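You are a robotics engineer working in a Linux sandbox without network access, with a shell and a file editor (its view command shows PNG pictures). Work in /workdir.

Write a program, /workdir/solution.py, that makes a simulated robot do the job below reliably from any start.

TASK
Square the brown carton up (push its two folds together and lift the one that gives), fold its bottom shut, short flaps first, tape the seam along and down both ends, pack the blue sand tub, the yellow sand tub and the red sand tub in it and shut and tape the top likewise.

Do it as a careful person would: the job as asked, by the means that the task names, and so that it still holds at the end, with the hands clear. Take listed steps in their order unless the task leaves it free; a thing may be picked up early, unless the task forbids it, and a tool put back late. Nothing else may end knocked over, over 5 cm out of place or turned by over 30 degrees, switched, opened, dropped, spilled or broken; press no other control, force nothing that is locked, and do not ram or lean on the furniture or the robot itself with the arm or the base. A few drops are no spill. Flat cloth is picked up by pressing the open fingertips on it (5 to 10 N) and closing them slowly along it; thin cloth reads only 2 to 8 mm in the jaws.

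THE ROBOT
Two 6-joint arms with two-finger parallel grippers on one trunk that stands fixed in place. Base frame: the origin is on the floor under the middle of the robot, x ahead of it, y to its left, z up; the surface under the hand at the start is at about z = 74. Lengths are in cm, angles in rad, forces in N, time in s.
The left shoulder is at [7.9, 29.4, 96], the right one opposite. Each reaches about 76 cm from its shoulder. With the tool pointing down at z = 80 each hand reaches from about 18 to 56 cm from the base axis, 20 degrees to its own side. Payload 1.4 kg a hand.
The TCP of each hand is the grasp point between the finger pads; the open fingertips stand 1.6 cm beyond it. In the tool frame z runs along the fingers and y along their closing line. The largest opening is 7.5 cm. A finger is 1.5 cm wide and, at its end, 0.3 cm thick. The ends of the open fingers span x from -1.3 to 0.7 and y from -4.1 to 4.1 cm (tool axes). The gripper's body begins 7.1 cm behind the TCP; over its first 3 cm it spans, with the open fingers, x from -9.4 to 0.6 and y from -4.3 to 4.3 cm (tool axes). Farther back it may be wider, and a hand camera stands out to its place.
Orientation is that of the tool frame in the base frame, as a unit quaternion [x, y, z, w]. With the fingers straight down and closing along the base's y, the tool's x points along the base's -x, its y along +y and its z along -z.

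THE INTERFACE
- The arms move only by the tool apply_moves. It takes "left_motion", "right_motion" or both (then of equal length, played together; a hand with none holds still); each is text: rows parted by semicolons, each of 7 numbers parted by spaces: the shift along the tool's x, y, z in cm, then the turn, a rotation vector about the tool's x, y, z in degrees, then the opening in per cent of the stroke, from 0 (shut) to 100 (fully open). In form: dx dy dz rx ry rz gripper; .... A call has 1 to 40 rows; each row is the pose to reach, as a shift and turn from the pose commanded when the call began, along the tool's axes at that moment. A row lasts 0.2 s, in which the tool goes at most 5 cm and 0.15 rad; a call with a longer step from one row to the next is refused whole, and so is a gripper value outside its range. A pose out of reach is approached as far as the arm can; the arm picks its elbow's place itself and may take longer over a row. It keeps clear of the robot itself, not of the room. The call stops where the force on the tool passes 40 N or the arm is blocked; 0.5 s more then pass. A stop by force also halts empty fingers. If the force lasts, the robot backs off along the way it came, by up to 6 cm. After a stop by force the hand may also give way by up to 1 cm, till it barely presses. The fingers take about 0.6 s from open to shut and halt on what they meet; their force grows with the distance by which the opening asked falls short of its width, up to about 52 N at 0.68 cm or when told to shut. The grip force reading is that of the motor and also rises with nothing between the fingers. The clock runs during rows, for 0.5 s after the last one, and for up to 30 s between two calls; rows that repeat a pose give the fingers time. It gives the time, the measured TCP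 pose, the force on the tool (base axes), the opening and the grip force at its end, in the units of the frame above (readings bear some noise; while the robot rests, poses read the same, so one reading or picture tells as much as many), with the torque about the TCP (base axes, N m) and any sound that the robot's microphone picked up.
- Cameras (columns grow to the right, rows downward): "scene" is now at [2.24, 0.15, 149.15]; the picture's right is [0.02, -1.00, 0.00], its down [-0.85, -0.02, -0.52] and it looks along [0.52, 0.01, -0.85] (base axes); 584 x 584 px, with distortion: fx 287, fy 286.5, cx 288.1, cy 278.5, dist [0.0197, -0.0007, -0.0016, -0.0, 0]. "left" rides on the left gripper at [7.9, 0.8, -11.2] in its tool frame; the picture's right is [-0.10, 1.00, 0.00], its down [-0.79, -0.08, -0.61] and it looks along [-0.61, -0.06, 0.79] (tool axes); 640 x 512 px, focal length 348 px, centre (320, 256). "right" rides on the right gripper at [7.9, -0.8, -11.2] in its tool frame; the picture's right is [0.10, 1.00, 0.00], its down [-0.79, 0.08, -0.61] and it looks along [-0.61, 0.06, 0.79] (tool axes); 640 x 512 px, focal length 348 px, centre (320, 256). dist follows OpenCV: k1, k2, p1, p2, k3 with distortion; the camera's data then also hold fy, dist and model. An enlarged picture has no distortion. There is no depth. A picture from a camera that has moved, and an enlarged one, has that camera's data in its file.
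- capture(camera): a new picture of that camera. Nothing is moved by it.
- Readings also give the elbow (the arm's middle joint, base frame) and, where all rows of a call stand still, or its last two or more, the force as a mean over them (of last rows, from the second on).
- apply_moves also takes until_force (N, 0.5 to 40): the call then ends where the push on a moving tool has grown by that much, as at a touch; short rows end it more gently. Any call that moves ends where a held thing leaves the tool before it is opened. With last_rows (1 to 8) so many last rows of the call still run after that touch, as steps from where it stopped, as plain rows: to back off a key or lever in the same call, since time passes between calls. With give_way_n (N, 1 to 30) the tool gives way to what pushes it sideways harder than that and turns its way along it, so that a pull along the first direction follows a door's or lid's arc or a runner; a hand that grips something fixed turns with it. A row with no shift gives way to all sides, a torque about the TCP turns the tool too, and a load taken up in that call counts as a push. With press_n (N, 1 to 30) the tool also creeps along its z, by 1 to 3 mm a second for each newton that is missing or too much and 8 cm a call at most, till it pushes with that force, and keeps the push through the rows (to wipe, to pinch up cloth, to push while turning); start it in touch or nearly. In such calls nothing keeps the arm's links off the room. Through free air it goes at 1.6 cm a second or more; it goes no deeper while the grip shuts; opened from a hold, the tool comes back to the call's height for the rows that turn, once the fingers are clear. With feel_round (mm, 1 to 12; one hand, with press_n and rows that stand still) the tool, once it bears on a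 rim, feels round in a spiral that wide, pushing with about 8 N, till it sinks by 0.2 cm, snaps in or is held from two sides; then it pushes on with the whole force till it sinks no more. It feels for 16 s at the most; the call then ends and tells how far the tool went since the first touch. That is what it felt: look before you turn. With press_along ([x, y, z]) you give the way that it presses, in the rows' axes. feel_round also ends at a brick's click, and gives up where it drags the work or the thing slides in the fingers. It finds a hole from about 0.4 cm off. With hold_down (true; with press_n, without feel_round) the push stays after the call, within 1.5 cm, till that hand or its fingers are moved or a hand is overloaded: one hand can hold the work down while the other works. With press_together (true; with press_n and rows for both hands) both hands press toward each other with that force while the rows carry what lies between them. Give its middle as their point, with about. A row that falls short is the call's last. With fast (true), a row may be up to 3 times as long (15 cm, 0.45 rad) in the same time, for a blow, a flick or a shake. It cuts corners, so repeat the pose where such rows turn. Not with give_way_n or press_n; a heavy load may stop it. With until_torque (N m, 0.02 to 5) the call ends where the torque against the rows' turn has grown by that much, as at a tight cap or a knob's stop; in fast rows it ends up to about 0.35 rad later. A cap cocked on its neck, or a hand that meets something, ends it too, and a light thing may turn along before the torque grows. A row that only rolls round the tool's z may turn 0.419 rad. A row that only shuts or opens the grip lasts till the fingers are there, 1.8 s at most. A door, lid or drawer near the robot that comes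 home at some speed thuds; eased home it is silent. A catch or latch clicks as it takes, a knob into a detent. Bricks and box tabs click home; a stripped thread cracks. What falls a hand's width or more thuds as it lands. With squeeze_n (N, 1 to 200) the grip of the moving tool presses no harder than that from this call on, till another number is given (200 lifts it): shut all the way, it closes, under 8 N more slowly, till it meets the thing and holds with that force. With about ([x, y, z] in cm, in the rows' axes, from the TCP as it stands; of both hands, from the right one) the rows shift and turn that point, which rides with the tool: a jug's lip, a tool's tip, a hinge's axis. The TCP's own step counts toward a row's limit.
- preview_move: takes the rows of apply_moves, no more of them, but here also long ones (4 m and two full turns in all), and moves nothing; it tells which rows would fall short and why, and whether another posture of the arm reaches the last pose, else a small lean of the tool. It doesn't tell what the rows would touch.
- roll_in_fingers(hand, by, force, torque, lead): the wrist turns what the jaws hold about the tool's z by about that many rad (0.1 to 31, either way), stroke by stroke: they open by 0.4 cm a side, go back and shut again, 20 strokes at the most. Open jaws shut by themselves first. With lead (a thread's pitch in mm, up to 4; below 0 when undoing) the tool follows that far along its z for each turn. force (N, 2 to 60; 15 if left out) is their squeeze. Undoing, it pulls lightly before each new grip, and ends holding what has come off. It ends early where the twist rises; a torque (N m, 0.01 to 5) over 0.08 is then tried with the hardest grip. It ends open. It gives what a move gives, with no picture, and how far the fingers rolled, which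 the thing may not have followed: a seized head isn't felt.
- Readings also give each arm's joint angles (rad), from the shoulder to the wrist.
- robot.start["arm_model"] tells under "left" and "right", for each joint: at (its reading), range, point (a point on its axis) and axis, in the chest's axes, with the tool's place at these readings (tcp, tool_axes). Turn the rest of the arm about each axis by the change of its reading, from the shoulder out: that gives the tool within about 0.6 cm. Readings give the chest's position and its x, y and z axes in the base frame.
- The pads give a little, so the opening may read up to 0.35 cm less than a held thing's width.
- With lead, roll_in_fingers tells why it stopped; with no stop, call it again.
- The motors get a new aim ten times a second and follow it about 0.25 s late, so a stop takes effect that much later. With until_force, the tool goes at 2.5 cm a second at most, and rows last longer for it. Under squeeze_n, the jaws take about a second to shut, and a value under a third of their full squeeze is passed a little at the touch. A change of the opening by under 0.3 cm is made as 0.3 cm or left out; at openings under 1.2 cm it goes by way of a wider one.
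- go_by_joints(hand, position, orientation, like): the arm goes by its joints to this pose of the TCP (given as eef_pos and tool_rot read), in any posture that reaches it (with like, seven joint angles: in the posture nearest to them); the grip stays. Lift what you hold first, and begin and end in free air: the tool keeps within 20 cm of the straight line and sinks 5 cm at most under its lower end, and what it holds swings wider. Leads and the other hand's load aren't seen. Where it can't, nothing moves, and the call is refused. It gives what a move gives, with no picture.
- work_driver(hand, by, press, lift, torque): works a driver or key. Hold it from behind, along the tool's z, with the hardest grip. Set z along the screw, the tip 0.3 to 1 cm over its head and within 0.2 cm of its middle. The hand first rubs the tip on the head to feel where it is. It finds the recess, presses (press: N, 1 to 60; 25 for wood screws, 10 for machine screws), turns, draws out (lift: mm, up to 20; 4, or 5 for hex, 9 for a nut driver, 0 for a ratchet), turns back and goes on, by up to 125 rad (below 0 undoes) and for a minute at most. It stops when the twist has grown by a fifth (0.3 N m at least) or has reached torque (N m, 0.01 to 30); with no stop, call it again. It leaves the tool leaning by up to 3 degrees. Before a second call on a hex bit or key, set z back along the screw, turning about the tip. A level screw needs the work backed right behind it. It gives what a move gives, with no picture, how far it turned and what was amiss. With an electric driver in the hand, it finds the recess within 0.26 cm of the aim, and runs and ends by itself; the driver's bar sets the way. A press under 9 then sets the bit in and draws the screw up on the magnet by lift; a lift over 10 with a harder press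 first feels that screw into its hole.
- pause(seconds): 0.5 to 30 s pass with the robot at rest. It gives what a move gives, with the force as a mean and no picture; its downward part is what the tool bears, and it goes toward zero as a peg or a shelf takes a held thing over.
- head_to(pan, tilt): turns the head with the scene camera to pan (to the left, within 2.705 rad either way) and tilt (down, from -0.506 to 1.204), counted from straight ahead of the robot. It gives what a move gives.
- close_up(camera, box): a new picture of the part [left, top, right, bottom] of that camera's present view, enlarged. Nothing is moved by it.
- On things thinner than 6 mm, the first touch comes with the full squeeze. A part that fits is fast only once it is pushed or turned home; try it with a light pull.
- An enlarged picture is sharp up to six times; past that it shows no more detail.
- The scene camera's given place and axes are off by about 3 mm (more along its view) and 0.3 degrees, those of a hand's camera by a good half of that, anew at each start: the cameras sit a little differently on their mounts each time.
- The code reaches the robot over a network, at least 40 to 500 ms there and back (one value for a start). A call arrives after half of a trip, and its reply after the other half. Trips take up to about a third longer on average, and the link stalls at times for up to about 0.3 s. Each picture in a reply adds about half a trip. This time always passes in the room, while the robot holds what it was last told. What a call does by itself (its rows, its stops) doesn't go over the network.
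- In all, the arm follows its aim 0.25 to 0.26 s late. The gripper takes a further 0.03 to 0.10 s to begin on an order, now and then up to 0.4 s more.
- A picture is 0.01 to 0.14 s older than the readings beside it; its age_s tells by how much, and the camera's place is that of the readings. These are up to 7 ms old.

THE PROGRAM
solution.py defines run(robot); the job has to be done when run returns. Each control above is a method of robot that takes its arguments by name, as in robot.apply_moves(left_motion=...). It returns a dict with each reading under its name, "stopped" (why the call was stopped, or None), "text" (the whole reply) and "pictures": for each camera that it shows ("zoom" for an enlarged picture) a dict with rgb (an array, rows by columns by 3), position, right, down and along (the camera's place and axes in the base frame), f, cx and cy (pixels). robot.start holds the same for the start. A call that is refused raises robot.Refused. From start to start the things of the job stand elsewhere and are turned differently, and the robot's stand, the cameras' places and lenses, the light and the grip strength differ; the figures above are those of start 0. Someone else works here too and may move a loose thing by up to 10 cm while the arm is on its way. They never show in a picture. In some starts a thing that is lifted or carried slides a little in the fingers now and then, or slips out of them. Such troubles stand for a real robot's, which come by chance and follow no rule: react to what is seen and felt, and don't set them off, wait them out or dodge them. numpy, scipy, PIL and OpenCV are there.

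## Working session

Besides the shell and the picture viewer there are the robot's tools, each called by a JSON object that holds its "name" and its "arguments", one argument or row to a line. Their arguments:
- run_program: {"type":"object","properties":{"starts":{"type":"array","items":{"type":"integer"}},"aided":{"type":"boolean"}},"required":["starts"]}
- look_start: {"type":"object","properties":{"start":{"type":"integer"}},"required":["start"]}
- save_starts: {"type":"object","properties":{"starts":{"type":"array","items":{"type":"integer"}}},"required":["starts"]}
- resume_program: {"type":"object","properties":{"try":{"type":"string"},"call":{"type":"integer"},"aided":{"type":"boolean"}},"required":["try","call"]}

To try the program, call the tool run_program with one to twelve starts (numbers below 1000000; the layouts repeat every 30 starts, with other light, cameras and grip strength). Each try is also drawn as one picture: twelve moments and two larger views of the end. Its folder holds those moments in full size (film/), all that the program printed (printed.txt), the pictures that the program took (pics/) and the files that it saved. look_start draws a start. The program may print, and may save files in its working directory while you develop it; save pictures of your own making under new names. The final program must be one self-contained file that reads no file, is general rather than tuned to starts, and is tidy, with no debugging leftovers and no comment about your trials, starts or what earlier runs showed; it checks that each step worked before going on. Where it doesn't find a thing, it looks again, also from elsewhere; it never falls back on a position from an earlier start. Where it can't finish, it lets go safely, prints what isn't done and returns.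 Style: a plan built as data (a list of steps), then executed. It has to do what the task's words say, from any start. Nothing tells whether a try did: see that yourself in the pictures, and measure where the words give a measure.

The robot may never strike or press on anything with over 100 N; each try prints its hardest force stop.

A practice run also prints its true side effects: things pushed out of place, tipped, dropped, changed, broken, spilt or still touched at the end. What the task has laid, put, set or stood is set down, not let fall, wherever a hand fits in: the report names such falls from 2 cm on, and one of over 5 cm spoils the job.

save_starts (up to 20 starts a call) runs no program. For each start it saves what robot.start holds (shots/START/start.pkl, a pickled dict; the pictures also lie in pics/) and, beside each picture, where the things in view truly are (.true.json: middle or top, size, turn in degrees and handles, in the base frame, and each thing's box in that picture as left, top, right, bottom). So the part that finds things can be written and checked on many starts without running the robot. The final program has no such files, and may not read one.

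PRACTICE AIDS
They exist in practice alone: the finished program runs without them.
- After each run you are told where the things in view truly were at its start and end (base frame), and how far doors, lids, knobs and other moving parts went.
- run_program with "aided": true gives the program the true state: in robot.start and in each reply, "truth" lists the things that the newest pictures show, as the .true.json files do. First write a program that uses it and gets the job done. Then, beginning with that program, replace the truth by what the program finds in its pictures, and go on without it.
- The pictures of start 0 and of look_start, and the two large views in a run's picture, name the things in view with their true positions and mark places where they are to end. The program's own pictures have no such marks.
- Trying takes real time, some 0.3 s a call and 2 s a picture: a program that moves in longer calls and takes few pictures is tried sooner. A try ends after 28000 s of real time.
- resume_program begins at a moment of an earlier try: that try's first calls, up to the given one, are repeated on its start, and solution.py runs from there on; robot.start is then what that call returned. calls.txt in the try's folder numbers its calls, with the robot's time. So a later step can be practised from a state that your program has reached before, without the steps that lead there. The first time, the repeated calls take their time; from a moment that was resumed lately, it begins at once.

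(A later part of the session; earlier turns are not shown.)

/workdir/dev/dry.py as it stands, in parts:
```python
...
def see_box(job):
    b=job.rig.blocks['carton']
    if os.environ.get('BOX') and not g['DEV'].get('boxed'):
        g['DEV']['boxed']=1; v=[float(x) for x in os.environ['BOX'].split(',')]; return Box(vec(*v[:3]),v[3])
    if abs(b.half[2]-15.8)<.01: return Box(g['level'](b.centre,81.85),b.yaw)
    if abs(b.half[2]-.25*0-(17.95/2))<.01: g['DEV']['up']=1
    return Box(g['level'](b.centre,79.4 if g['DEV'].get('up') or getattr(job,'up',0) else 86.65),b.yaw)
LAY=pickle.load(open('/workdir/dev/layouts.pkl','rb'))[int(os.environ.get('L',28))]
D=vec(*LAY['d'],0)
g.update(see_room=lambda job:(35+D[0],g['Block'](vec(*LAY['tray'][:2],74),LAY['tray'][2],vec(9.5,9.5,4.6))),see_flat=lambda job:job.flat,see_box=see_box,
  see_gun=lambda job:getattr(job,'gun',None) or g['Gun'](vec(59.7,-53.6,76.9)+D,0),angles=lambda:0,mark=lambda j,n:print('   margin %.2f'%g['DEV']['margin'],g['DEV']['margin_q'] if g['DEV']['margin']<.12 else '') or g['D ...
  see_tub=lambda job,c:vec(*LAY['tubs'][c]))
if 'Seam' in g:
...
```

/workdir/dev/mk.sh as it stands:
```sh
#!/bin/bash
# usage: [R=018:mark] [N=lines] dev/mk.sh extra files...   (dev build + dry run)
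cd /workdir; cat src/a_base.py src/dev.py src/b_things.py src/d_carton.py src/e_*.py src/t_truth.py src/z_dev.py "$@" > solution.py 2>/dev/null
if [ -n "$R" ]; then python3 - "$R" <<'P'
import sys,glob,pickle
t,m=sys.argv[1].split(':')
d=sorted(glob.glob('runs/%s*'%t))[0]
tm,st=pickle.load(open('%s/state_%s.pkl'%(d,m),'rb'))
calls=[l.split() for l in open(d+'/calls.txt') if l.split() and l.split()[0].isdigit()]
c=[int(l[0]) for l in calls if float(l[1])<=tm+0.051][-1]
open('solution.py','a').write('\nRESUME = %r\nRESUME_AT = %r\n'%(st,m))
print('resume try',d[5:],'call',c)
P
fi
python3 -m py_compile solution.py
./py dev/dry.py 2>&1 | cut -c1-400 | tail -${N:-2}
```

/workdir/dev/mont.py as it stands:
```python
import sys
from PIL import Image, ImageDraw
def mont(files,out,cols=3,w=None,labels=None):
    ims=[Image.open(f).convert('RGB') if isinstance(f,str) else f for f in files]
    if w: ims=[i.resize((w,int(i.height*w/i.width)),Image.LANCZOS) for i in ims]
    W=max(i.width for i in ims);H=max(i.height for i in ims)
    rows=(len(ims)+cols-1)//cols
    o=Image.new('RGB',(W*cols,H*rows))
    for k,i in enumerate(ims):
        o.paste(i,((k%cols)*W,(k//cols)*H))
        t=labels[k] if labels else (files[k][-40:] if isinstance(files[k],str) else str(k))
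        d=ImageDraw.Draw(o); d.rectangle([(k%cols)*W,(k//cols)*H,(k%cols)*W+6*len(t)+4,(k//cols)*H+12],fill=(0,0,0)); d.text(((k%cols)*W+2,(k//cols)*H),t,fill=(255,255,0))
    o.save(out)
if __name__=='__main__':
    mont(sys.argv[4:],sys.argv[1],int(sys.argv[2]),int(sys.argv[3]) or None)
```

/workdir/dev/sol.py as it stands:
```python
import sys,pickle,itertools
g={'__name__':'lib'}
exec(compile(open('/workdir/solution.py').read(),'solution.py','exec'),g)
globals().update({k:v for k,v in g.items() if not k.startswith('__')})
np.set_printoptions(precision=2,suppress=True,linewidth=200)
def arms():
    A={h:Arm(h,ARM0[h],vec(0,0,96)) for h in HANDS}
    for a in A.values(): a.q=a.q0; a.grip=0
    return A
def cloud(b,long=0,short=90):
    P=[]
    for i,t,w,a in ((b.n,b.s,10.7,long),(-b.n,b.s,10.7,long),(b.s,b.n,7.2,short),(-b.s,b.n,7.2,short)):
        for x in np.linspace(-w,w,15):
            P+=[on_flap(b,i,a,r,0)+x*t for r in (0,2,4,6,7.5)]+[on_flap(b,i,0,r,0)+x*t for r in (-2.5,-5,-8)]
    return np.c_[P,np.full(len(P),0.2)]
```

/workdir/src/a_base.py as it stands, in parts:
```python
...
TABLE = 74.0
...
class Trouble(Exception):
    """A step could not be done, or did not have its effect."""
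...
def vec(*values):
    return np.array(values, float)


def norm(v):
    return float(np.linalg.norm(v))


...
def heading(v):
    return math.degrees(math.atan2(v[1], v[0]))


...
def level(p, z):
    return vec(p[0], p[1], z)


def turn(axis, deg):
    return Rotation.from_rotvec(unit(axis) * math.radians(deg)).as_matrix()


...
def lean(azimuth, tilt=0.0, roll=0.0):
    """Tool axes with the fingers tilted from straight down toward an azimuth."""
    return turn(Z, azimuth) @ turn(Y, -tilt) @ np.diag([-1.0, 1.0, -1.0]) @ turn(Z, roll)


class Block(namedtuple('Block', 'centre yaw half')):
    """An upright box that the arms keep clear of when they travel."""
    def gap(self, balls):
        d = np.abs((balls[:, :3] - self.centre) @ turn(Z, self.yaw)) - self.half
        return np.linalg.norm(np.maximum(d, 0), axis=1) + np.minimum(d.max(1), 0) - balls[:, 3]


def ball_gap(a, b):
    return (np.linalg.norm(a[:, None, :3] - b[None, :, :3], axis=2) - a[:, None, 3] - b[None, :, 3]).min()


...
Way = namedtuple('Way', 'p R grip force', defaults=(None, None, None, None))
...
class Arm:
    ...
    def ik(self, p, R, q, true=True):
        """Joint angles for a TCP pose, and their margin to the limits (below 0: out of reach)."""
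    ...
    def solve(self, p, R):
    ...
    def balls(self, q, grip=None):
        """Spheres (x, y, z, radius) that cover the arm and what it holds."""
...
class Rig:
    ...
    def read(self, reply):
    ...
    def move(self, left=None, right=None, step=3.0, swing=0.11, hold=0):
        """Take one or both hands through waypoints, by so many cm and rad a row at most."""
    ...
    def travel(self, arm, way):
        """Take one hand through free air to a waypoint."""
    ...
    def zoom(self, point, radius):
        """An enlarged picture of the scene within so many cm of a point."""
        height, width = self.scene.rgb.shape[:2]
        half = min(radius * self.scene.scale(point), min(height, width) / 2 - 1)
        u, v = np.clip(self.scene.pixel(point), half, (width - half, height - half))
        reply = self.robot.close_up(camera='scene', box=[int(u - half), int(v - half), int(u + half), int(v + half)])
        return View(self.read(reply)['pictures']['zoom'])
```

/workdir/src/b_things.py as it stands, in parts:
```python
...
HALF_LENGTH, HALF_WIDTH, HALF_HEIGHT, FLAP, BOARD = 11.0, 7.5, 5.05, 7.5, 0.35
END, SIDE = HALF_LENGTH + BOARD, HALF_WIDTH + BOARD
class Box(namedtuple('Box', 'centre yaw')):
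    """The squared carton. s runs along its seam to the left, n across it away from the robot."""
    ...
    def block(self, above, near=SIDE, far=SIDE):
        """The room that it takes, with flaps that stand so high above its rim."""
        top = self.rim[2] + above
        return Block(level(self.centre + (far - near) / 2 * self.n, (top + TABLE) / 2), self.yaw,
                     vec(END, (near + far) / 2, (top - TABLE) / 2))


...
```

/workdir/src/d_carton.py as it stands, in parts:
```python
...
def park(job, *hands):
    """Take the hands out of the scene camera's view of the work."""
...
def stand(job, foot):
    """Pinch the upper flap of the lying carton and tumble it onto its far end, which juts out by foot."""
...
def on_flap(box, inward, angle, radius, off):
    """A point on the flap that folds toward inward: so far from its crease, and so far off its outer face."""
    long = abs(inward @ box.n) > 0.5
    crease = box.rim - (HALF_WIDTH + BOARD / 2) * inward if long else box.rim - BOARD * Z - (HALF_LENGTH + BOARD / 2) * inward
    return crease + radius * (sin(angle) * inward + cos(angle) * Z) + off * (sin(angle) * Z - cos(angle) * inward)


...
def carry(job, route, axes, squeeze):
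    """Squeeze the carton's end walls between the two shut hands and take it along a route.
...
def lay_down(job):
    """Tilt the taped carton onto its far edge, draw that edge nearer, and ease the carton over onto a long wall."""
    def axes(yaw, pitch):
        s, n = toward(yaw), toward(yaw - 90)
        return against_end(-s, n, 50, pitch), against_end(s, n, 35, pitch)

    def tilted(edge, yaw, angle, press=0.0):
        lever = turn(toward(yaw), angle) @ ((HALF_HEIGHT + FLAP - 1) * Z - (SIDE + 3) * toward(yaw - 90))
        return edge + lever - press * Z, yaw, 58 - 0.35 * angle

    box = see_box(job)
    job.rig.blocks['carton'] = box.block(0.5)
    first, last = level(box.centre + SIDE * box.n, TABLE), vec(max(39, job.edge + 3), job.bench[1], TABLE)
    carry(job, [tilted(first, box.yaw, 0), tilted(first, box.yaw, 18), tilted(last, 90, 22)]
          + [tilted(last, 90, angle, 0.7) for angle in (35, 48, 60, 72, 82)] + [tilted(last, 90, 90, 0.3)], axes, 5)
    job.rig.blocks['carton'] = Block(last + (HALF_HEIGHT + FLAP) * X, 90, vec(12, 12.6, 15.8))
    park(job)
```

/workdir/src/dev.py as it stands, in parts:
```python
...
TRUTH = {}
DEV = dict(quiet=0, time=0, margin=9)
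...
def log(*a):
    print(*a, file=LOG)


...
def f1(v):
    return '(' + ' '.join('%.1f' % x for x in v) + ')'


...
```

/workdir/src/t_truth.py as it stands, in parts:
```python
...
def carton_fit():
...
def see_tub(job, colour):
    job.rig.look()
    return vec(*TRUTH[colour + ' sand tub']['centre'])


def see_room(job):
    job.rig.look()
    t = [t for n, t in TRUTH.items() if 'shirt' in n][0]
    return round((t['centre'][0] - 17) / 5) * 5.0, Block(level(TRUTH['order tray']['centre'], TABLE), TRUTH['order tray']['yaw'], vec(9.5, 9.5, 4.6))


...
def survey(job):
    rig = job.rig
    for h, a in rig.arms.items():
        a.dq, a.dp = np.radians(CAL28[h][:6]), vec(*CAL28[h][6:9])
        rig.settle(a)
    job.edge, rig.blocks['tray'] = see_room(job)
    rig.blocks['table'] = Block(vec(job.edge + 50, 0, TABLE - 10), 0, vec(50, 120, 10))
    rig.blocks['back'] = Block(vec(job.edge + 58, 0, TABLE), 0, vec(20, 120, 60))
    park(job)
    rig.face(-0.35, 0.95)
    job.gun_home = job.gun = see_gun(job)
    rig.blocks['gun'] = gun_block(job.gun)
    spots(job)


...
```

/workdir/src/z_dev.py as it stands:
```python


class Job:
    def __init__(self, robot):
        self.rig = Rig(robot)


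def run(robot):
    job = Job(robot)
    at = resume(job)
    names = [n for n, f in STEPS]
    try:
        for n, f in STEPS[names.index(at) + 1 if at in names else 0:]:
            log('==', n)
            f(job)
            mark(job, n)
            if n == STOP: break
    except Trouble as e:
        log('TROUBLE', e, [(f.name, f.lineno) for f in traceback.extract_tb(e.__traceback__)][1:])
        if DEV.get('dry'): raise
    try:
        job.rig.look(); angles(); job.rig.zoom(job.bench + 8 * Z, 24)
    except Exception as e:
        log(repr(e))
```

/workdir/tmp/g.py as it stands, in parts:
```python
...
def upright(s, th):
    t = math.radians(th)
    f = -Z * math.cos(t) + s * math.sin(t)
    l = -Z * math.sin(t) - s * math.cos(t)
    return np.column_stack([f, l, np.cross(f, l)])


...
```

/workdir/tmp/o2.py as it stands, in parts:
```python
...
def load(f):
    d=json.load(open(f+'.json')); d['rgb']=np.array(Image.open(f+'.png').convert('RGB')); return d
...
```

```bash
cd /workdir && cat > tmp/s.py <<'P'
exec(open('/workdir/dev/sol.py').read())
A=arms(); a=A['right']; a.grip=75
def walls(b):
    P=[]
    for i,t,w,ang in ((b.n,b.s,10.7,-8),(-b.n,b.s,10.7,-4),(b.s,b.n,7.2,0),(-b.s,b.n,7.2,0)):
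        for x in np.linspace(-w,w,31):
            P+=[on_flap(b,i,ang,r,0)+x*t for r in np.arange(0,7.6,.75)]+[on_flap(b,i,0,-r,0)+x*t for r in np.arange(1,9,1)]
    return np.c_[P,np.full(len(P),0.17)]
tub=np.array([[0,0,0,2.7]])
for az in (90,-90):
  for t in (-30,-25,-20,-10,0,10,20,30,35):
    out=[]
    for z,fw in ((97.6,20),(93,10),(88,0),(84,0),(81,0),(78,0)):
        best=None
        for ds in np.arange(-8,8.1,.5):
            g=9;m=9
            for c in ((46,-20.5),(50,-16)):
                b=Box(vec(*c,79.4),90); W=walls(b) if 1 else 0
                R=turn(Y,-fw)@lean(az,t); p=level(b.centre+ds*Y,z)
                q,mm=a.solve(p,R); m=min(m,mm)
                B=np.vstack([a.balls(q),[[*(p-Z),2.7]]]); g=min(g,ball_gap(B,W))
            if best is None or g>best[0]+1e-3: best=(g,ds,m)
        out.append('z%d s%.1f g%.1f m%.2f'%(z,best[1],best[0],best[2]))
    print(az,t,' | '.join(out))
P
time ./py tmp/s.py; cat shots/28/*scene*.true.json 2>/dev/null | python3 -c "
import json,sys
for t in json.load(sys.stdin):
    if 'tub' in t['name'] or 'tray' in t['name']: print(t)" 2>/dev/null || ls shots/28 shots/28/*
```

```text
90 -30 z97 s-2.5 g6.3 m0.11 | z93 s-4.0 g3.9 m0.07 | z88 s-5.5 g2.7 m0.02 | z84 s-7.0 g-0.0 m0.20 | z81 s7.5 g-1.3 m-0.20 | z78 s8.0 g-1.1 m-0.17
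90 -25 z97 s1.0 g6.3 m0.06 | z93 s-3.5 g4.1 m0.13 | z88 s-5.0 g2.8 m0.06 | z84 s-7.0 g1.0 m0.26 | z81 s-5.0 g-1.1 m0.28 | z78 s8.0 g-1.2 m-0.13
90 -20 z97 s-0.5 g6.3 m0.22 | z93 s-4.0 g4.2 m0.21 | z88 s-4.0 g2.8 m0.09 | z84 s-6.0 g2.0 m0.28 | z81 s-4.5 g-0.5 m0.33 | z78 s8.0 g-1.5 m-0.09
90 -10 z97 s-2.0 g6.3 m0.39 | z93 s-2.0 g4.2 m0.28 | z88 s-4.0 g2.9 m0.20 | z84 s-4.0 g2.6 m0.34 | z81 s-2.5 g1.0 m0.40 | z78 s-1.0 g-1.2 m0.45
90 0 z97 s1.5 g6.3 m0.45 | z93 s-3.5 g4.2 m0.40 | z88 s-1.0 g2.9 m0.25 | z84 s-5.5 g2.6 m0.44 | z81 s0.0 g1.2 m0.47 | z78 s1.5 g-0.3 m0.53
90 10 z97 s-1.5 g6.3 m0.58 | z93 s0.0 g4.2 m0.46 | z88 s-3.0 g3.0 m0.35 | z84 s-5.5 g2.6 m0.50 | z81 s2.0 g0.8 m0.55 | z78 s2.5 g0.3 m0.63
90 20 z97 s-1.5 g6.4 m0.64 | z93 s-1.5 g4.2 m0.53 | z88 s3.0 g3.1 m0.41 | z84 s-5.0 g2.1 m0.54 | z81 s3.5 g0.8 m0.64 | z78 s4.0 g0.6 m0.73
90 30 z97 s-3.0 g6.4 m0.55 | z93 s-3.0 g4.3 m0.55 | z88 s-4.5 g3.1 m0.44 | z84 s6.0 g2.0 m0.66 | z81 s5.5 g1.1 m0.75 | z78 s6.0 g0.4 m0.80
90 35 z97 s-3.0 g6.4 m0.51 | z93 s-3.0 g4.3 m0.51 | z88 s-3.5 g3.1 m0.47 | z84 s6.5 g1.8 m0.72 | z81 s6.0 g1.5 m0.77 | z78 s7.0 g0.1 m0.80
-90 -30 z97 s2.5 g6.3 m0.37 | z93 s4.0 g3.9 m0.33 | z88 s5.5 g2.7 m0.30 | z84 s7.0 g1.2 m0.26 | z81 s-8.0 g-0.8 m0.61 | z78 s-8.0 g-0.8 m0.65
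-90 -25 z97 s-1.0 g6.3 m0.44 | z93 s3.5 g4.1 m0.32 | z88 s5.0 g2.8 m0.29 | z84 s6.0 g2.1 m0.27 | z81 s8.0 g-0.5 m0.22 | z78 s-8.0 g-1.1 m0.61
-90 -20 z97 s-1.0 g6.3 m0.41 | z93 s0.5 g4.2 m0.37 | z88 s4.0 g2.8 m0.29 | z84 s4.0 g2.5 m0.29 | z81 s8.0 g0.3 m0.20 | z78 s-8.0 g-1.4 m0.58
-90 -10 z97 s-3.0 g6.3 m0.40 | z93 s-3.0 g4.2 m0.40 | z88 s4.0 g2.9 m0.24 | z84 s4.0 g2.6 m0.24 | z81 s3.0 g1.4 m0.27 | z78 s8.0 g-1.0 m0.16
-90 0 z97 s-1.5 g6.3 m0.29 | z93 s-1.5 g4.2 m0.30 | z88 s1.0 g2.9 m0.25 | z84 s5.5 g2.6 m0.16 | z81 s0.0 g1.2 m0.27 | z78 s8.0 g-0.4 m0.11
-90 10 z97 s0.0 g6.3 m0.18 | z93 s-3.5 g4.2 m0.27 | z88 s-3.5 g3.0 m0.28 | z84 s5.5 g2.6 m0.09 | z81 s-2.0 g0.8 m0.25 | z78 s5.5 g-0.2 m0.09
-90 20 z97 s1.5 g6.4 m0.05 | z93 s-3.5 g4.2 m0.18 | z88 s-3.0 g3.1 m0.17 | z84 s5.0 g2.1 m0.03 | z81 s-3.5 g0.8 m0.20 | z78 s-5.0 g-0.5 m0.24
-90 30 z97 s-2.0 g6.4 m0.02 | z93 s-2.0 g4.3 m0.04 | z88 s-5.5 g2.4 m0.10 | z84 s-6.0 g2.0 m0.17 | z81 s-5.5 g1.1 m0.16 | z78 s1.5 g-1.0 m0.01
-90 35 z97 s-3.0 g6.3 m-0.02 | z93 s-2.0 g4.3 m-0.01 | z88 s-6.0 g1.8 m0.05 | z84 s-6.5 g1.8 m0.13 | z81 s-6.5 g0.7 m0.13 | z78 s0.0 g-1.3 m-0.01
shots/28/start.pkl

shots/28:
pics
start.pkl

shots/28/pics:
000_left.json
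000_left.png
000_left.true.json
000_right.json
000_right.png
000_right.true.json
000_scene.json
000_scene.png
000_scene.true.json
real	6m32.029s
user	6m3.306s
sys	0m12.095s
```

{"name": "resume_program", "arguments": {
  "try": "052_start28",
  "call": 156,
  "aided": true
}}

```text
start 28: the program ran to its end; ended at 586 s after 36 calls; force stops 0; side effects: none; picture: runs/053_start28/film.png
truly, at the start (base frame, cm): brown carton middle [51.5, -16.0, 74.2], turned -90.0 degrees; blue sand tub middle [49.5, 13.7, 76.5], turned -109.0 degrees; brown carton inside top [47.0, -16.0, 81.8], turned -90.0 degrees; yellow sand tub middle [52.3, 4.3, 76.5], turned -71.0 degrees; red sand tub middle [58.5, 12.0, 76.5], turned -102.0 degrees; brown carton left bottom flap middle [43.0, -12.5, 74.8], turned to 0.0 degrees (shut 90.0, open 0.0); brown carton front bottom flap middle [42.6, -16.0, 74.2], turned to 0.0 degrees (shut 90.0, open 0.0); brown carton back bottom flap middle [42.6, -31.0, 75.1], turned to 0.0 degrees (shut 90.0, open 0.0); brown carton left wall middle [51.5, -12.5, 74.8], turned to 2.0 degrees (shut 90.0, open 0.0); brown carton back wall middle [51.5, -31.0, 75.1], turned to 178.0 degrees (shut 90.0, open 0.0); brown carton left top flap middle [60.0, -12.5, 74.8], turned to 0.0 degrees (shut 90.0, open 0.0); brown carton front top flap middle [60.4, -16.0, 74.2], turned to 0.0 degrees (shut 90.0, open 0.0); folded yellow t-shirt middle [51.8, 35.8, 77.1], turned -89.0 degrees; folded yellow t-shirt middle [52.9, 35.1, 75.0], turned -91.0 degrees; brown carton back top flap middle [60.4, -31.0, 75.1], turned to 0.0 degrees (shut 90.0, open 0.0); order tray middle [53.5, 9.0, 74.6], turned -90.0 degrees
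truly, at the end (base frame, cm): brown carton middle [70.2, -19.4, 79.2], turned -82.0 degrees; yellow sand tub middle [52.3, 4.3, 76.5], turned -71.0 degrees; brown carton back top flap middle [55.1, -21.7, 88.1], turned to 1.4 degrees (shut 90.0, open 0.0); brown carton back wall middle [55.0, -21.7, 79.2], turned to 91.1 degrees (shut 90.0, open 0.0); brown carton left top flap middle [61.1, -9.4, 87.7], turned to -0.0 degrees (shut 90.0, open 0.0); brown carton back bottom flap middle [58.8, -21.2, 74.2], turned to 90.0 degrees (shut 90.0, open 0.0); brown carton right top flap middle [64.1, -31.6, 87.7], turned to -0.0 degrees (shut 90.0, open 0.0); brown carton left wall middle [61.1, -9.4, 79.2], turned to 88.9 degrees (shut 90.0, open 0.0); brown carton front top flap middle [70.2, -19.4, 88.1], turned to 0.2 degrees (shut 90.0, open 0.0); brown carton left bottom flap middle [61.7, -13.2, 74.6], turned to 89.9 degrees (shut 90.0, open 0.0); brown carton right wall middle [64.0, -31.6, 79.2], turned to 88.9 degrees (shut 90.0, open 0.0); red tape gun middle [51.1, -47.5, 76.9], turned 52.0 degrees; green fabric paint middle [78.0, -37.0, 77.9], turned -90.0 degrees; order tray middle [53.5, 9.0, 74.6], turned -90.0 degrees; candelabra leaflet middle [94.4, -20.5, 87.3], turned -90.0 degrees
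truly, parts that move: brown carton left bottom flap turns from 90 (shut) to 0 (open) degrees: 0 at the start, 0 to 90 on the way, 89.9 at the end; brown carton front bottom flap turns from 90 (shut) to 0 (open) degrees: 0 at the start, 0 to 90.3 on the way, 90.2 at the end; brown carton back bottom flap turns from 90 (shut) to 0 (open) degrees: 0 at the start, 0 to 90.3 on the way, 90 at the end; brown carton left wall turns from 90 (shut) to 0 (open) degrees: 2 at the start, 2 to 88.9 on the way, 88.9 at the end; brown carton back wall turns from 90 (shut) to 0 (open) degrees: 178 at the start, 91.1 to 178 on the way, 91.1 at the end; brown carton left top flap turns from 90 (shut) to 0 (open) degrees: 0 at the start, 0 to 0 on the way, -0 at the end; brown carton front top flap turns from 90 (shut) to 0 (open) degrees: 0 at the start, 0 to 1.1 on the way, 0.2 at the end; brown carton back top flap turns from 90 (shut) to 0 (open) degrees: 0 at the start, 0 to 1.4 on the way, 1.4 at the end
```

```bash
cd /workdir && cut -c1-190 runs/053_start28/log.txt | sed 's/ w0.0//g; s/F([^)]*)//g' | tail -48; python3 -c "
import json
d=json.load(open('shots/28/pics/000_scene.true.json'))
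for t in (d if isinstance(d,list) else d['things']):
    if 'tub' in t['name'] or 'tray' in t['name']: print(t)"; ./py dev/mont.py tmp/m.png 3 400 runs/053_start28/pics/*zoom.png
```

```text
== lay
   CARTON (48.8 -19.6 86.6) yaw 95 roll 0 pitch 180 a 89 cost 0.01 7
   ANG Bbf=90 fbf=90 ftf=1 rbf=91 rtf=-0 rw=89 [41.1, -20.1, 86.6] -85.0 90
t514 l (41.8 -2.2 87.6) e(0.1 -0.1 0.2) 
t518 r (44.2 -37.0 88.2) e(0.0 -0.1 0.1) 
t522 l (44.8 -8.3 85.5) e(-0.1 -0.5 0.8) lag(-0.8 -1.4 1.1) r (46.8 -31.3 85.5) e(-0.3 0.4 -0.1) lag(-1.0 1.9 0.2) 
t522 l (44.8 -8.8 85.5) e(0.1 -0.1 0.7) lag(-1.0 -1.8 1.2) r (46.8 -30.9 85.5) e(-0.0 -0.0 -0.1) lag(-1.3 2.3 0.2) 
   CARTON (49.0 -19.4 86.6) yaw 95 roll -0 pitch -180 a 89 cost 0.02 11
t525 l (48.9 -8.4 88.3) e(-0.1 0.0 0.1) lag(-0.9 -1.9 1.7) r (50.9 -30.5 88.3) e(-0.2 0.1 -0.2) lag(-1.0 2.4 0.3) 
   CARTON (53.0 -18.9 88.3) yaw 96 roll -1 pitch -166 a 89 cost 0.02 11
t529 l (33.3 -9.4 88.8) e(0.2 0.1 -0.0) lag(-0.9 -1.6 2.1) r (33.3 -31.6 88.8) e(-0.2 0.0 -0.4) lag(-0.9 2.0 0.6) 
   CARTON (36.5 -20.1 88.5) yaw 91 roll -1 pitch -164 a 89 cost 0.02 11
t530 l (36.7 -9.4 89.0) e(0.1 -0.1 0.4) lag(-0.8 -1.5 1.6) r (36.7 -31.6 89.0) e(0.2 -0.1 -0.1) lag(-1.2 2.1 0.4) 
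   CARTON (40.1 -20.2 88.6) yaw 92 roll 0 pitch -155 a 89 cost 0.03 11
t532 l (40.3 -9.4 89.1) e(0.5 -0.0 0.5) lag(-1.2 -1.6 1.4) r (40.3 -31.6 89.1) e(0.4 -0.1 0.4) lag(-1.3 2.2 -0.0) 
   CARTON (43.8 -20.1 88.4) yaw 92 roll -0 pitch -142 a 89 cost 0.02 11
t533 l (43.6 -9.4 88.5) e(0.6 0.0 0.6) lag(-1.4 -1.8 1.1) r (43.6 -31.6 88.5) e(0.6 0.1 0.8) lag(-1.4 2.1 -0.4) 
   CARTON (47.0 -20.1 87.5) yaw 92 roll -0 pitch -130 a 89 cost 0.02 11
t535 l (46.6 -9.4 87.2) e(0.2 0.2 0.3) lag(-1.0 -2.0 1.3) r (46.6 -31.6 87.2) e(0.4 0.1 0.5) lag(-1.2 2.2 -0.0) 
   CARTON (48.2 -20.3 83.3) yaw 89 roll -2 pitch -80 a 89 cost 0.03 11
t536 l (48.9 -9.4 85.7) e(0.4 -0.1 0.8) lag(-1.1 -1.8 0.7) r (48.9 -31.6 85.7) e(0.4 -0.1 1.0) lag(-1.1 2.5 -0.5) 
   CARTON (49.1 -20.3 83.3) yaw 89 roll -0 pitch -59 a 89 cost 0.03 11
t538 l (50.5 -9.4 84.5) e(0.2 -0.2 0.4) lag(-1.0 -1.8 1.2) r (50.5 -31.6 84.5) e(0.8 -0.1 1.1) lag(-1.4 2.6 -0.6) 
   CARTON (50.7 -20.3 83.2) yaw 89 roll -0 pitch -49 a 89 cost 0.03 11
t540 l (49.1 -3.1 87.4) e(0.0 0.0 -0.4) r (48.7 -37.0 88.2) e(-0.0 0.1 -0.4) 
t546 l (22.0 42.0 97.0) e(-0.0 -0.0 0.3) 
t550 r (20.0 -50.0 97.0) e(0.3 -0.2 0.0) 
MARK lay 549.7
== upright
   CARTON (57.7 -20.4 79.2) yaw 89 roll -0 pitch 0 a 89 cost 0.00 3
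   ANG Btf=1 rtf=-0 [65.4, -20.5, 79.2] -91.0 90
t556 r (43.1 -25.1 90.9) e(0.0 -0.1 -0.0) w7.5 
t558 r (47.8 -25.2 89.7) e(-0.1 0.1 -0.4) w7.5 
t559 r (47.8 -25.2 89.7) e(-0.0 0.1 -0.2) 
t562 r (41.0 -25.5 99.6) e(-0.0 0.1 0.0) 
t566 r (51.4 -25.5 89.4) e(-0.2 0.1 -0.0) 
t568 r (51.4 -25.5 89.4) e(-0.1 0.0 -0.0) w4.5 
t569 r (48.8 -25.5 94.9) e(0.1 0.0 -0.2) w4.5 
t573 r (20.0 -50.0 97.0) e(0.1 -0.0 -0.3) w4.5 
MARK upright 573.3
== spread2
   CARTON (62.5 -22.8 78.8) yaw 119 roll 45 pitch -6 a 90 cost 0.00 1
   ANG  [69.4, -19.4, 79.2] -82.0 90
t582 l (50.8 -21.9 95.7) e(-0.0 0.2 -0.0) w3.8 
t585 l (52.7 -20.9 89.9) e(-0.2 -0.2 -0.6) 
UNREACHABLE travel right [ 63.3 -17.2  94. ] [ 0.08  1.18  0.21  1.54  0.9  -1.27] -0.259
TROUBLE the right hand cannot reach its place [('spread', 647), ('travel', 375)]
   ANG Bbf=90 Btf=1 Bw=91 ftf=0 lbf=90 ltf=-0 lw=89 rtf=-0 rw=89 [70.2, -19.4, 79.2] -82.0 90
{'name': 'blue sand tub', 'centre': [49.5, 13.7, 76.5], 'size': [5.2, 5.2, 4.2], 'yaw': -109.0, 'tilt': 0, 'foot_top_z': [74.4, 78.6], 'box': [233, 236, 252, 258]}
{'name': 'yellow sand tub', 'centre': [52.3, 4.3, 76.5], 'size': [5.2, 5.2, 4.2], 'yaw': -71.0, 'tilt': 0, 'foot_top_z': [74.4, 78.6], 'box': [267, 228, 286, 250]}
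{'name': 'red sand tub', 'centre': [58.5, 12.0, 76.5], 'size': [5.2, 5.2, 4.2], 'yaw': -102.0, 'tilt': 0, 'foot_top_z': [74.4, 78.6], 'box': [241, 211, 260, 233]}
{'name': 'order tray', 'centre': [53.5, 9.0, 74.6], 'size': [19.0, 19.0, 1.2], 'yaw': -90.0, 'tilt': 0, 'foot_top_z': [74.0, 75.2], 'box': [225, 212, 294, 269]}
```

View /workdir/tmp/m.png

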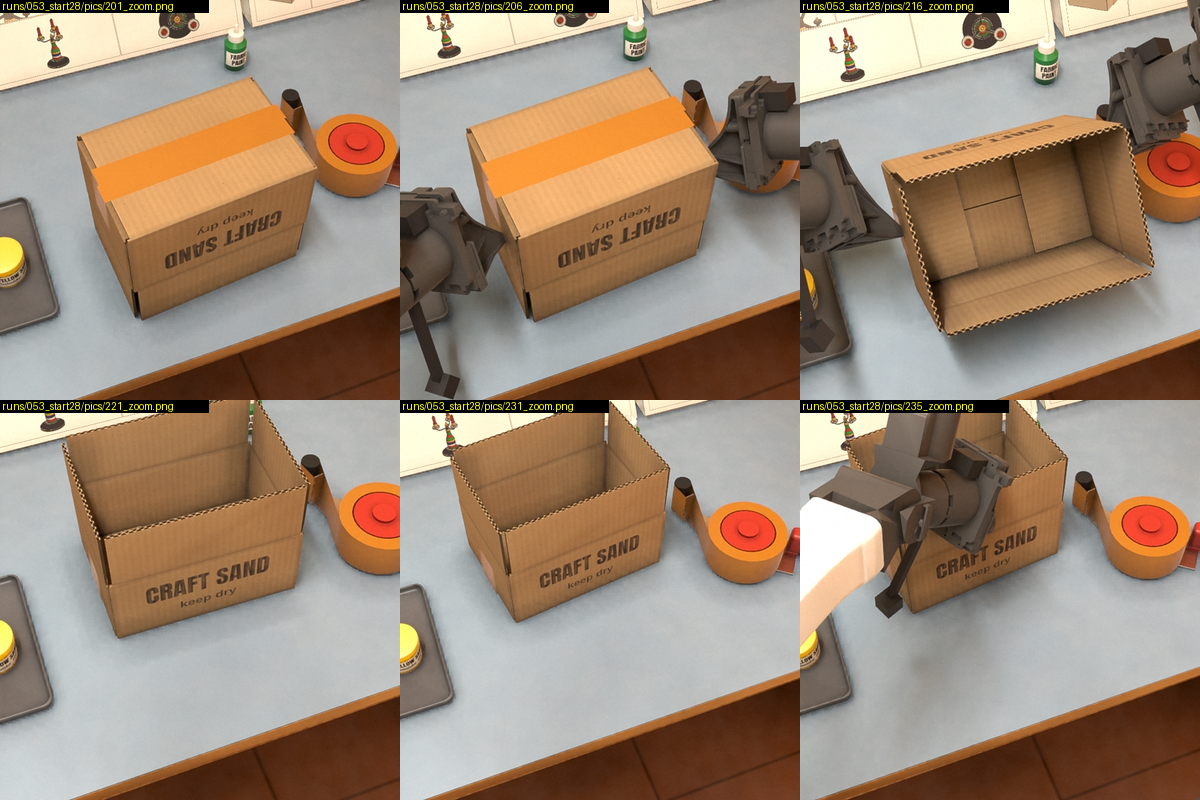

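```bash
cd /workdir
python3 - <<'P'
s=open('src/d_carton.py').read()
i=s.index("    first, last = level(box.centre + SIDE")
s=s[:i]+'''    goal = vec(max(51, job.bench[0] + 1), job.bench[1], TABLE)
    first, last = level(box.centre + SIDE * box.n, TABLE), goal - 7 * X
    carry(job, [tilted(first, box.yaw, 0), tilted(first, box.yaw, 18), tilted(last, 90, 22)]
          + [tilted(last, 90, angle, 0.7) for angle in (35, 48, 60, 72)] + [(goal - X + (SIDE + 3.3) * Z, 90, 35)], axes, 5)
    job.rig.blocks['carton'] = Block(goal, 90, vec(12, 12.6, 15.8))
    park(job)
'''
open('src/d_carton.py','w').write(s)
s=open('src/t_truth.py').read()
s=s.replace("vec(9.5, 9.5, 4.6))","vec(9.5, 9.5, 1.2))")
s=s.replace("""    return vec(*TRUTH[colour + ' sand tub']['centre'])""","""    return vec(*TRUTH[colour + ' sand tub']['foot_top_z'])[1] * Z + level(TRUTH[colour + ' sand tub']['centre'], 0)""")
s=s.replace("    rig.blocks['table'] =","    for c in COLOURS:\n        rig.blocks[c] = tub_block(see_tub(job, c))\n    rig.blocks['table'] =")
open('src/t_truth.py','w').write(s)
s=open('dev/dry.py').read()
s=s.replace("vec(9.5,9.5,4.6)","vec(9.5,9.5,1.2)").replace("see_tub=lambda job,c:vec(*LAY['tubs'][c])","see_tub=lambda job,c:job.rig.blocks[c].centre+2.1*Z if c in job.rig.blocks else g['level'](LAY['tubs'][c],78.6)")
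open('dev/dry.py','w').write(s)
P
cat > src/e_pack.py <<'E'


# ---------------------------------------------------------------- packing

COLOURS = ('blue', 'yellow', 'red')
TUB_RADIUS, TUB_HEIGHT = 2.6, 4.2
PAD = vec(-0.5, 0, 0.4)
BELOW_LID = 1.0

# The hand is nearly as long as the carton's opening, so it leans for the two outer places.
Slot = namedtuple('Slot', 'along across azimuth tilt')
SLOTS = dict(blue=Slot(0.3, -0.8, 0, 0), yellow=Slot(6.8, 0.8, 0, 40), red=Slot(-6.8, 0.8, -162, 40))


def tub_block(lid):
    return Block(lid - TUB_HEIGHT / 2 * Z, 0, vec(2.4, 2.4, TUB_HEIGHT / 2))


def at_tub(lid, R, above=0.0, grip=None):
    return Way(lid + (above - BELOW_LID) * Z, R, grip)


def tub_grasp(job, arm, colour, lid, tilt):
    """The best tool axes with this tilt for a tub whose lid is at this place, and their merit (below 0: unfit)."""
    blocks = [block for name, block in job.rig.blocks.items() if name not in (colour, 'tray', 'table')]
    bearing = heading(lid - arm.points[0])

    def merit(R):
        q, margin = arm.solve(at_tub(lid, R).p - R @ PAD, R)
        if margin < 0.15:
            return -1
        margin = min(margin, arm.ik(at_tub(lid, R, 6).p - R @ PAD, R, q)[1])
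        balls = arm.balls(q, 100)
        return min((margin - 0.15) * 8, min(block.gap(balls).min() for block in blocks) - 0.3, 3)

    options = [lean(bearing + off, tilt) for off in (0, 20, -20, 40, -40, 60, -60, 80, -80)]
    merits = [merit(R) for R in options]
    return options[int(np.argmax(merits))], max(merits)


def take_tub(job, arm, colour, lid, R):
    rig = job.rig
    arm.point = PAD
    rig.travel(arm, at_tub(lid, R, 6, 100))
    rig.move(**{arm.name: at_tub(lid, R)}, step=1.5)
    rig.move(**{arm.name: Way(grip=0)}, hold=2)
    del rig.blocks[colour]
    arm.weight, arm.weight_at = 1.0, PAD
    arm.held = np.array([[*(PAD - (TUB_HEIGHT / 2 - BELOW_LID) * R[2]), 3.1]])
    rig.move(**{arm.name: at_tub(lid, R, 6)}, step=1.5)


def let_go(job, arm, grip):
    arm.weight, arm.held = 0.0, arm.held[:0]
    job.rig.move(**{arm.name: Way(grip=grip)}, hold=2)


def pass_tub(job, colour, lid):
    """Have the left hand put a tub where the right hand can take it."""
    rig = job.rig
    tray = rig.blocks['tray']
    others = [block for name, block in rig.blocks.items() if name not in (colour, 'tray', 'table')]
    places = []
    for x in np.arange(job.edge + 4.5, 52, 2):
        for y in np.arange(-10, 11, 2):
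            ball = np.array([[x, y, TABLE, TUB_RADIUS]])
            inside = np.abs((ball[0, :3] - tray.centre) @ turn(Z, tray.yaw))[:2].max() < tray.half[0] - 4.5
            room = min(block.gap(ball).min() for block in others)
            if (inside or tray.gap(ball)[0] > 1.2) and room > 2:
                places.append((0.5 * min(room, 7) - 0.2 * norm(ball[0, :2] - (38, 0)), vec(x, y, TABLE + TUB_HEIGHT + 0.4 * inside)))
    takes = [(tilt, *tub_grasp(job, rig.left, colour, lid, tilt)) for tilt in (20, 35, 5)]
    best = 0, None
    for _, place in sorted(places, key=lambda p: -p[0])[:12]:
        right = tub_grasp(job, rig.right, colour, place, SLOTS[colour].tilt)[1]
        for tilt, take, merit in takes:
            if min(right, merit) > best[0]:
                put, other = tub_grasp(job, rig.left, colour, place, tilt)
                if min(right, merit, other) > best[0]:
                    best = min(right, merit, other), (take, place, put)
        if best[0] > 1.5:
            break
    if best[1] is None:
        raise Trouble('there is no place to pass the %s tub' % colour)
    take, place, put = best[1]
    log('   pass', colour, f1(lid), f1(place), best[0])  #DEV
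    take_tub(job, rig.left, colour, lid, take)
    rig.travel(rig.left, at_tub(place, put, 5))
    rig.move(left=at_tub(place, put, -0.2), step=1)
    let_go(job, rig.left, 100)
    rig.move(left=at_tub(place, put, 6))
    rig.blocks[colour] = tub_block(place)
    park(job, 'left')


def pack(job, colour):
    """Set a tub down in the carton."""
    rig, arm, slot = job.rig, job.rig.right, SLOTS[colour]
    box = see_box(job)
    rig.blocks['carton'] = box.block(FLAP, SIDE + 1.5, SIDE + 1.5)
    lid = see_tub(job, colour)
    rig.blocks[colour] = tub_block(lid)
    R, merit = tub_grasp(job, arm, colour, lid, slot.tilt)
    log('   direct', colour, merit)  #DEV
    if merit < 1:
        pass_tub(job, colour, lid)
        lid = see_tub(job, colour)
        R, merit = tub_grasp(job, arm, colour, lid, slot.tilt)
    take_tub(job, arm, colour, lid, R)

    def inside(height, shift=0.0, forward=0, grip=None):
        place = level(box.centre + (slot.along + shift) * box.s + slot.across * box.n, TABLE + 2 * BOARD + TUB_HEIGHT)
        return at_tub(place, turn(box.s, -forward) @ lean(box.yaw + slot.azimuth, slot.tilt), height, grip)

    aside = 0 if slot.tilt else 1
    way = [inside(20, -2.3 * aside - 0.4 * slot.along, 15), inside(14, -2.3 * aside, 8), inside(6.3, -2.3 * aside),
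           inside(5.3, 0.4 * aside), inside(2.5, 0.4 * aside)]
    rig.travel(arm, way[0])
    rig.move(right=way[1:], step=1.5)
    rig.move(right=inside(-0.3), step=0.8)
    rig.zoom(box.rim, 18); carton_fit()  #DEV
    let_go(job, arm, 88)
    rig.move(right=way[::-1], step=2)
    park(job, 'right')
    log('   TUB', TRUTH.get(colour + ' sand tub'))  #DEV
E
cat > tmp/e.py <<'E'
from functools import partial
def pack_blue(job):
    for c in COLOURS:
        if c not in job.rig.blocks: job.rig.blocks[c] = tub_block(see_tub(job, c))
    job.rig.blocks['tray'] = job.rig.blocks['tray']._replace(half=vec(9.5, 9.5, 1.2))
    job.up = 1
    pack(job, 'blue')
def up(job):
    job.up = 1
    stand(job, BOARD)
STEPS = [('survey', survey), ('square', square), ('stand', partial(stand, foot=FLAP + 0.15)), ('spread', spread), ('short', fold_short_flaps), ('long', fold_long_flaps), ('turn', turn_for_taping),
         ('spots', spots), ('ready', ready_gun), ('gun', pick_up_gun), ('hold', hold_flaps), ('start', start_strip), ('anchor', anchor), ('end', end_strip), ('down', put_down_gun),
         ('back', turn_back), ('lay', lay_down), ('upright', up), ('spread2', spread), ('blue', pack_blue), ('yellow', partial(pack, colour='yellow')), ('red', partial(pack, colour='red')),
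         ('short2', fold_short_flaps), ('long2', fold_long_flaps), ('turn2', turn_for_taping), ('gun2', pick_up_gun), ('hold2', hold_flaps), ('start2', start_strip), ('anchor2', anchor), ('end2', end_strip), ('down2', put_down_gun), ('home', return_gun)]
STOP = None
E
R=052:back N=300 BOX=48.8,-19.6,86.65,95 dev/mk.sh tmp/e.py | grep -v '^t[0-9]' | tr '\n' ' '
```

```text
resume try 052_start28 call 156 == lay    margin 0.38  == upright    margin 0.14  == spread2    arms gap 2.7 7/2    margin 0.38  == blue    direct blue -1    pass blue (49.5 13.7 78.6) (39.5 2.0 78.2) 2.187322595292479    TUB None    margin 0.34  == yellow    direct yellow 3    TUB None    margin 0.38  == red    direct red -1    pass red (58.5 12.0 78.6) (39.5 2.0 78.2) 3    TUB None    margin 0.37  == short2    arms gap 1.7 6/7    arms gap 1.7 6/7    margin 0.38  == long2    arms gap 1.0 0/0    arms gap 1.3 0/0    margin 0.38  == turn2    margin 0.27  == gun2    margin 0.39  == hold2    margin 0.52  == start2    margin 0.51  == anchor2    margin 0.63  == end2    margin 0.46     margin 0.38  == down2    margin 0.38  == home    margin 0.38  DRY OK arms gap 1.0 time 531 cpu 6.8 
```

{"name": "resume_program", "arguments": {
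  "try": "052_start28",
  "call": 156,
  "aided": true
}}

```text
start 28: the program ran to its end; ended at 838 s after 123 calls; force stops 0; side effects: sand carton back top is still touched; sand carton front top is still touched; picture: runs/054_start28/film.png
truly, at the start (base frame, cm): brown carton middle [51.5, -16.0, 74.2], turned -90.0 degrees; blue sand tub middle [49.5, 13.7, 76.5], turned -109.0 degrees; brown carton inside top [47.0, -16.0, 81.8], turned -90.0 degrees; yellow sand tub middle [52.3, 4.3, 76.5], turned -71.0 degrees; red sand tub middle [58.5, 12.0, 76.5], turned -102.0 degrees; brown carton left bottom flap middle [43.0, -12.5, 74.8], turned to 0.0 degrees (shut 90.0, open 0.0); brown carton front bottom flap middle [42.6, -16.0, 74.2], turned to 0.0 degrees (shut 90.0, open 0.0); brown carton back bottom flap middle [42.6, -31.0, 75.1], turned to 0.0 degrees (shut 90.0, open 0.0); brown carton left wall middle [51.5, -12.5, 74.8], turned to 2.0 degrees (shut 90.0, open 0.0); brown carton back wall middle [51.5, -31.0, 75.1], turned to 178.0 degrees (shut 90.0, open 0.0); brown carton left top flap middle [60.0, -12.5, 74.8], turned to 0.0 degrees (shut 90.0, open 0.0); brown carton front top flap middle [60.4, -16.0, 74.2], turned to 0.0 degrees (shut 90.0, open 0.0); folded yellow t-shirt middle [51.8, 35.8, 77.1], turned -89.0 degrees; folded yellow t-shirt middle [52.9, 35.1, 75.0], turned -91.0 degrees; brown carton back top flap middle [60.4, -31.0, 75.1], turned to 0.0 degrees (shut 90.0, open 0.0); order tray middle [53.5, 9.0, 74.6], turned -90.0 degrees
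truly, at the end (base frame, cm): brown carton middle [55.3, -29.9, 79.2], turned -96.0 degrees; blue sand tub middle [47.1, -28.4, 76.4], turned -8.0 degrees; red sand tub middle [40.1, 10.1, 76.1], turned -123.0 degrees; brown carton front top flap middle [55.2, -29.9, 88.1], turned to 1.9 degrees (shut 90.0, open 0.0); brown carton back top flap middle [39.8, -28.6, 88.1], turned to -1.7 degrees (shut 90.0, open 0.0); brown carton left top flap middle [48.6, -18.8, 87.7], turned to 9.9 degrees (shut 90.0, open 0.0); brown carton back wall middle [40.0, -28.7, 79.2], turned to 91.2 degrees (shut 90.0, open 0.0); brown carton right top flap middle [46.8, -37.0, 85.7], turned to 62.7 degrees (shut 90.0, open 0.0); brown carton left wall middle [48.7, -18.1, 79.2], turned to 88.8 degrees (shut 90.0, open 0.0); brown carton front bottom flap middle [51.5, -29.5, 74.2], turned to 90.0 degrees (shut 90.0, open 0.0); brown carton left bottom flap middle [48.4, -21.9, 74.5], turned to 89.7 degrees (shut 90.0, open 0.0); brown carton right wall middle [46.5, -40.4, 79.2], turned to 88.8 degrees (shut 90.0, open 0.0); brown carton right bottom flap middle [46.8, -36.6, 74.5], turned to 89.7 degrees (shut 90.0, open 0.0); red tape gun middle [51.3, -49.8, 76.9], turned 50.0 degrees; green fabric paint middle [78.0, -37.0, 77.9], turned -90.0 degrees; order tray middle [53.5, 9.0, 74.6], turned -90.0 degrees
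truly, parts that move: brown carton left bottom flap turns from 90 (shut) to 0 (open) degrees: 0 at the start, 0 to 89.9 on the way, 89.7 at the end; brown carton front bottom flap turns from 90 (shut) to 0 (open) degrees: 0 at the start, 0 to 90.2 on the way, 90 at the end; brown carton back bottom flap turns from 90 (shut) to 0 (open) degrees: 0 at the start, 0 to 90.2 on the way, 90 at the end; brown carton left wall turns from 90 (shut) to 0 (open) degrees: 2 at the start, 2 to 88.9 on the way, 88.8 at the end; brown carton back wall turns from 90 (shut) to 0 (open) degrees: 178 at the start, 91.1 to 178 on the way, 91.2 at the end; brown carton left top flap turns from 90 (shut) to 0 (open) degrees: 0 at the start, 0 to 10 on the way, 9.9 at the end; brown carton front top flap turns from 90 (shut) to 0 (open) degrees: 0 at the start, -7.9 to 25.4 on the way, 1.9 at the end; brown carton back top flap turns from 90 (shut) to 0 (open) degrees: 0 at the start, -34.7 to 0.9 on the way, -1.7 at the end
```

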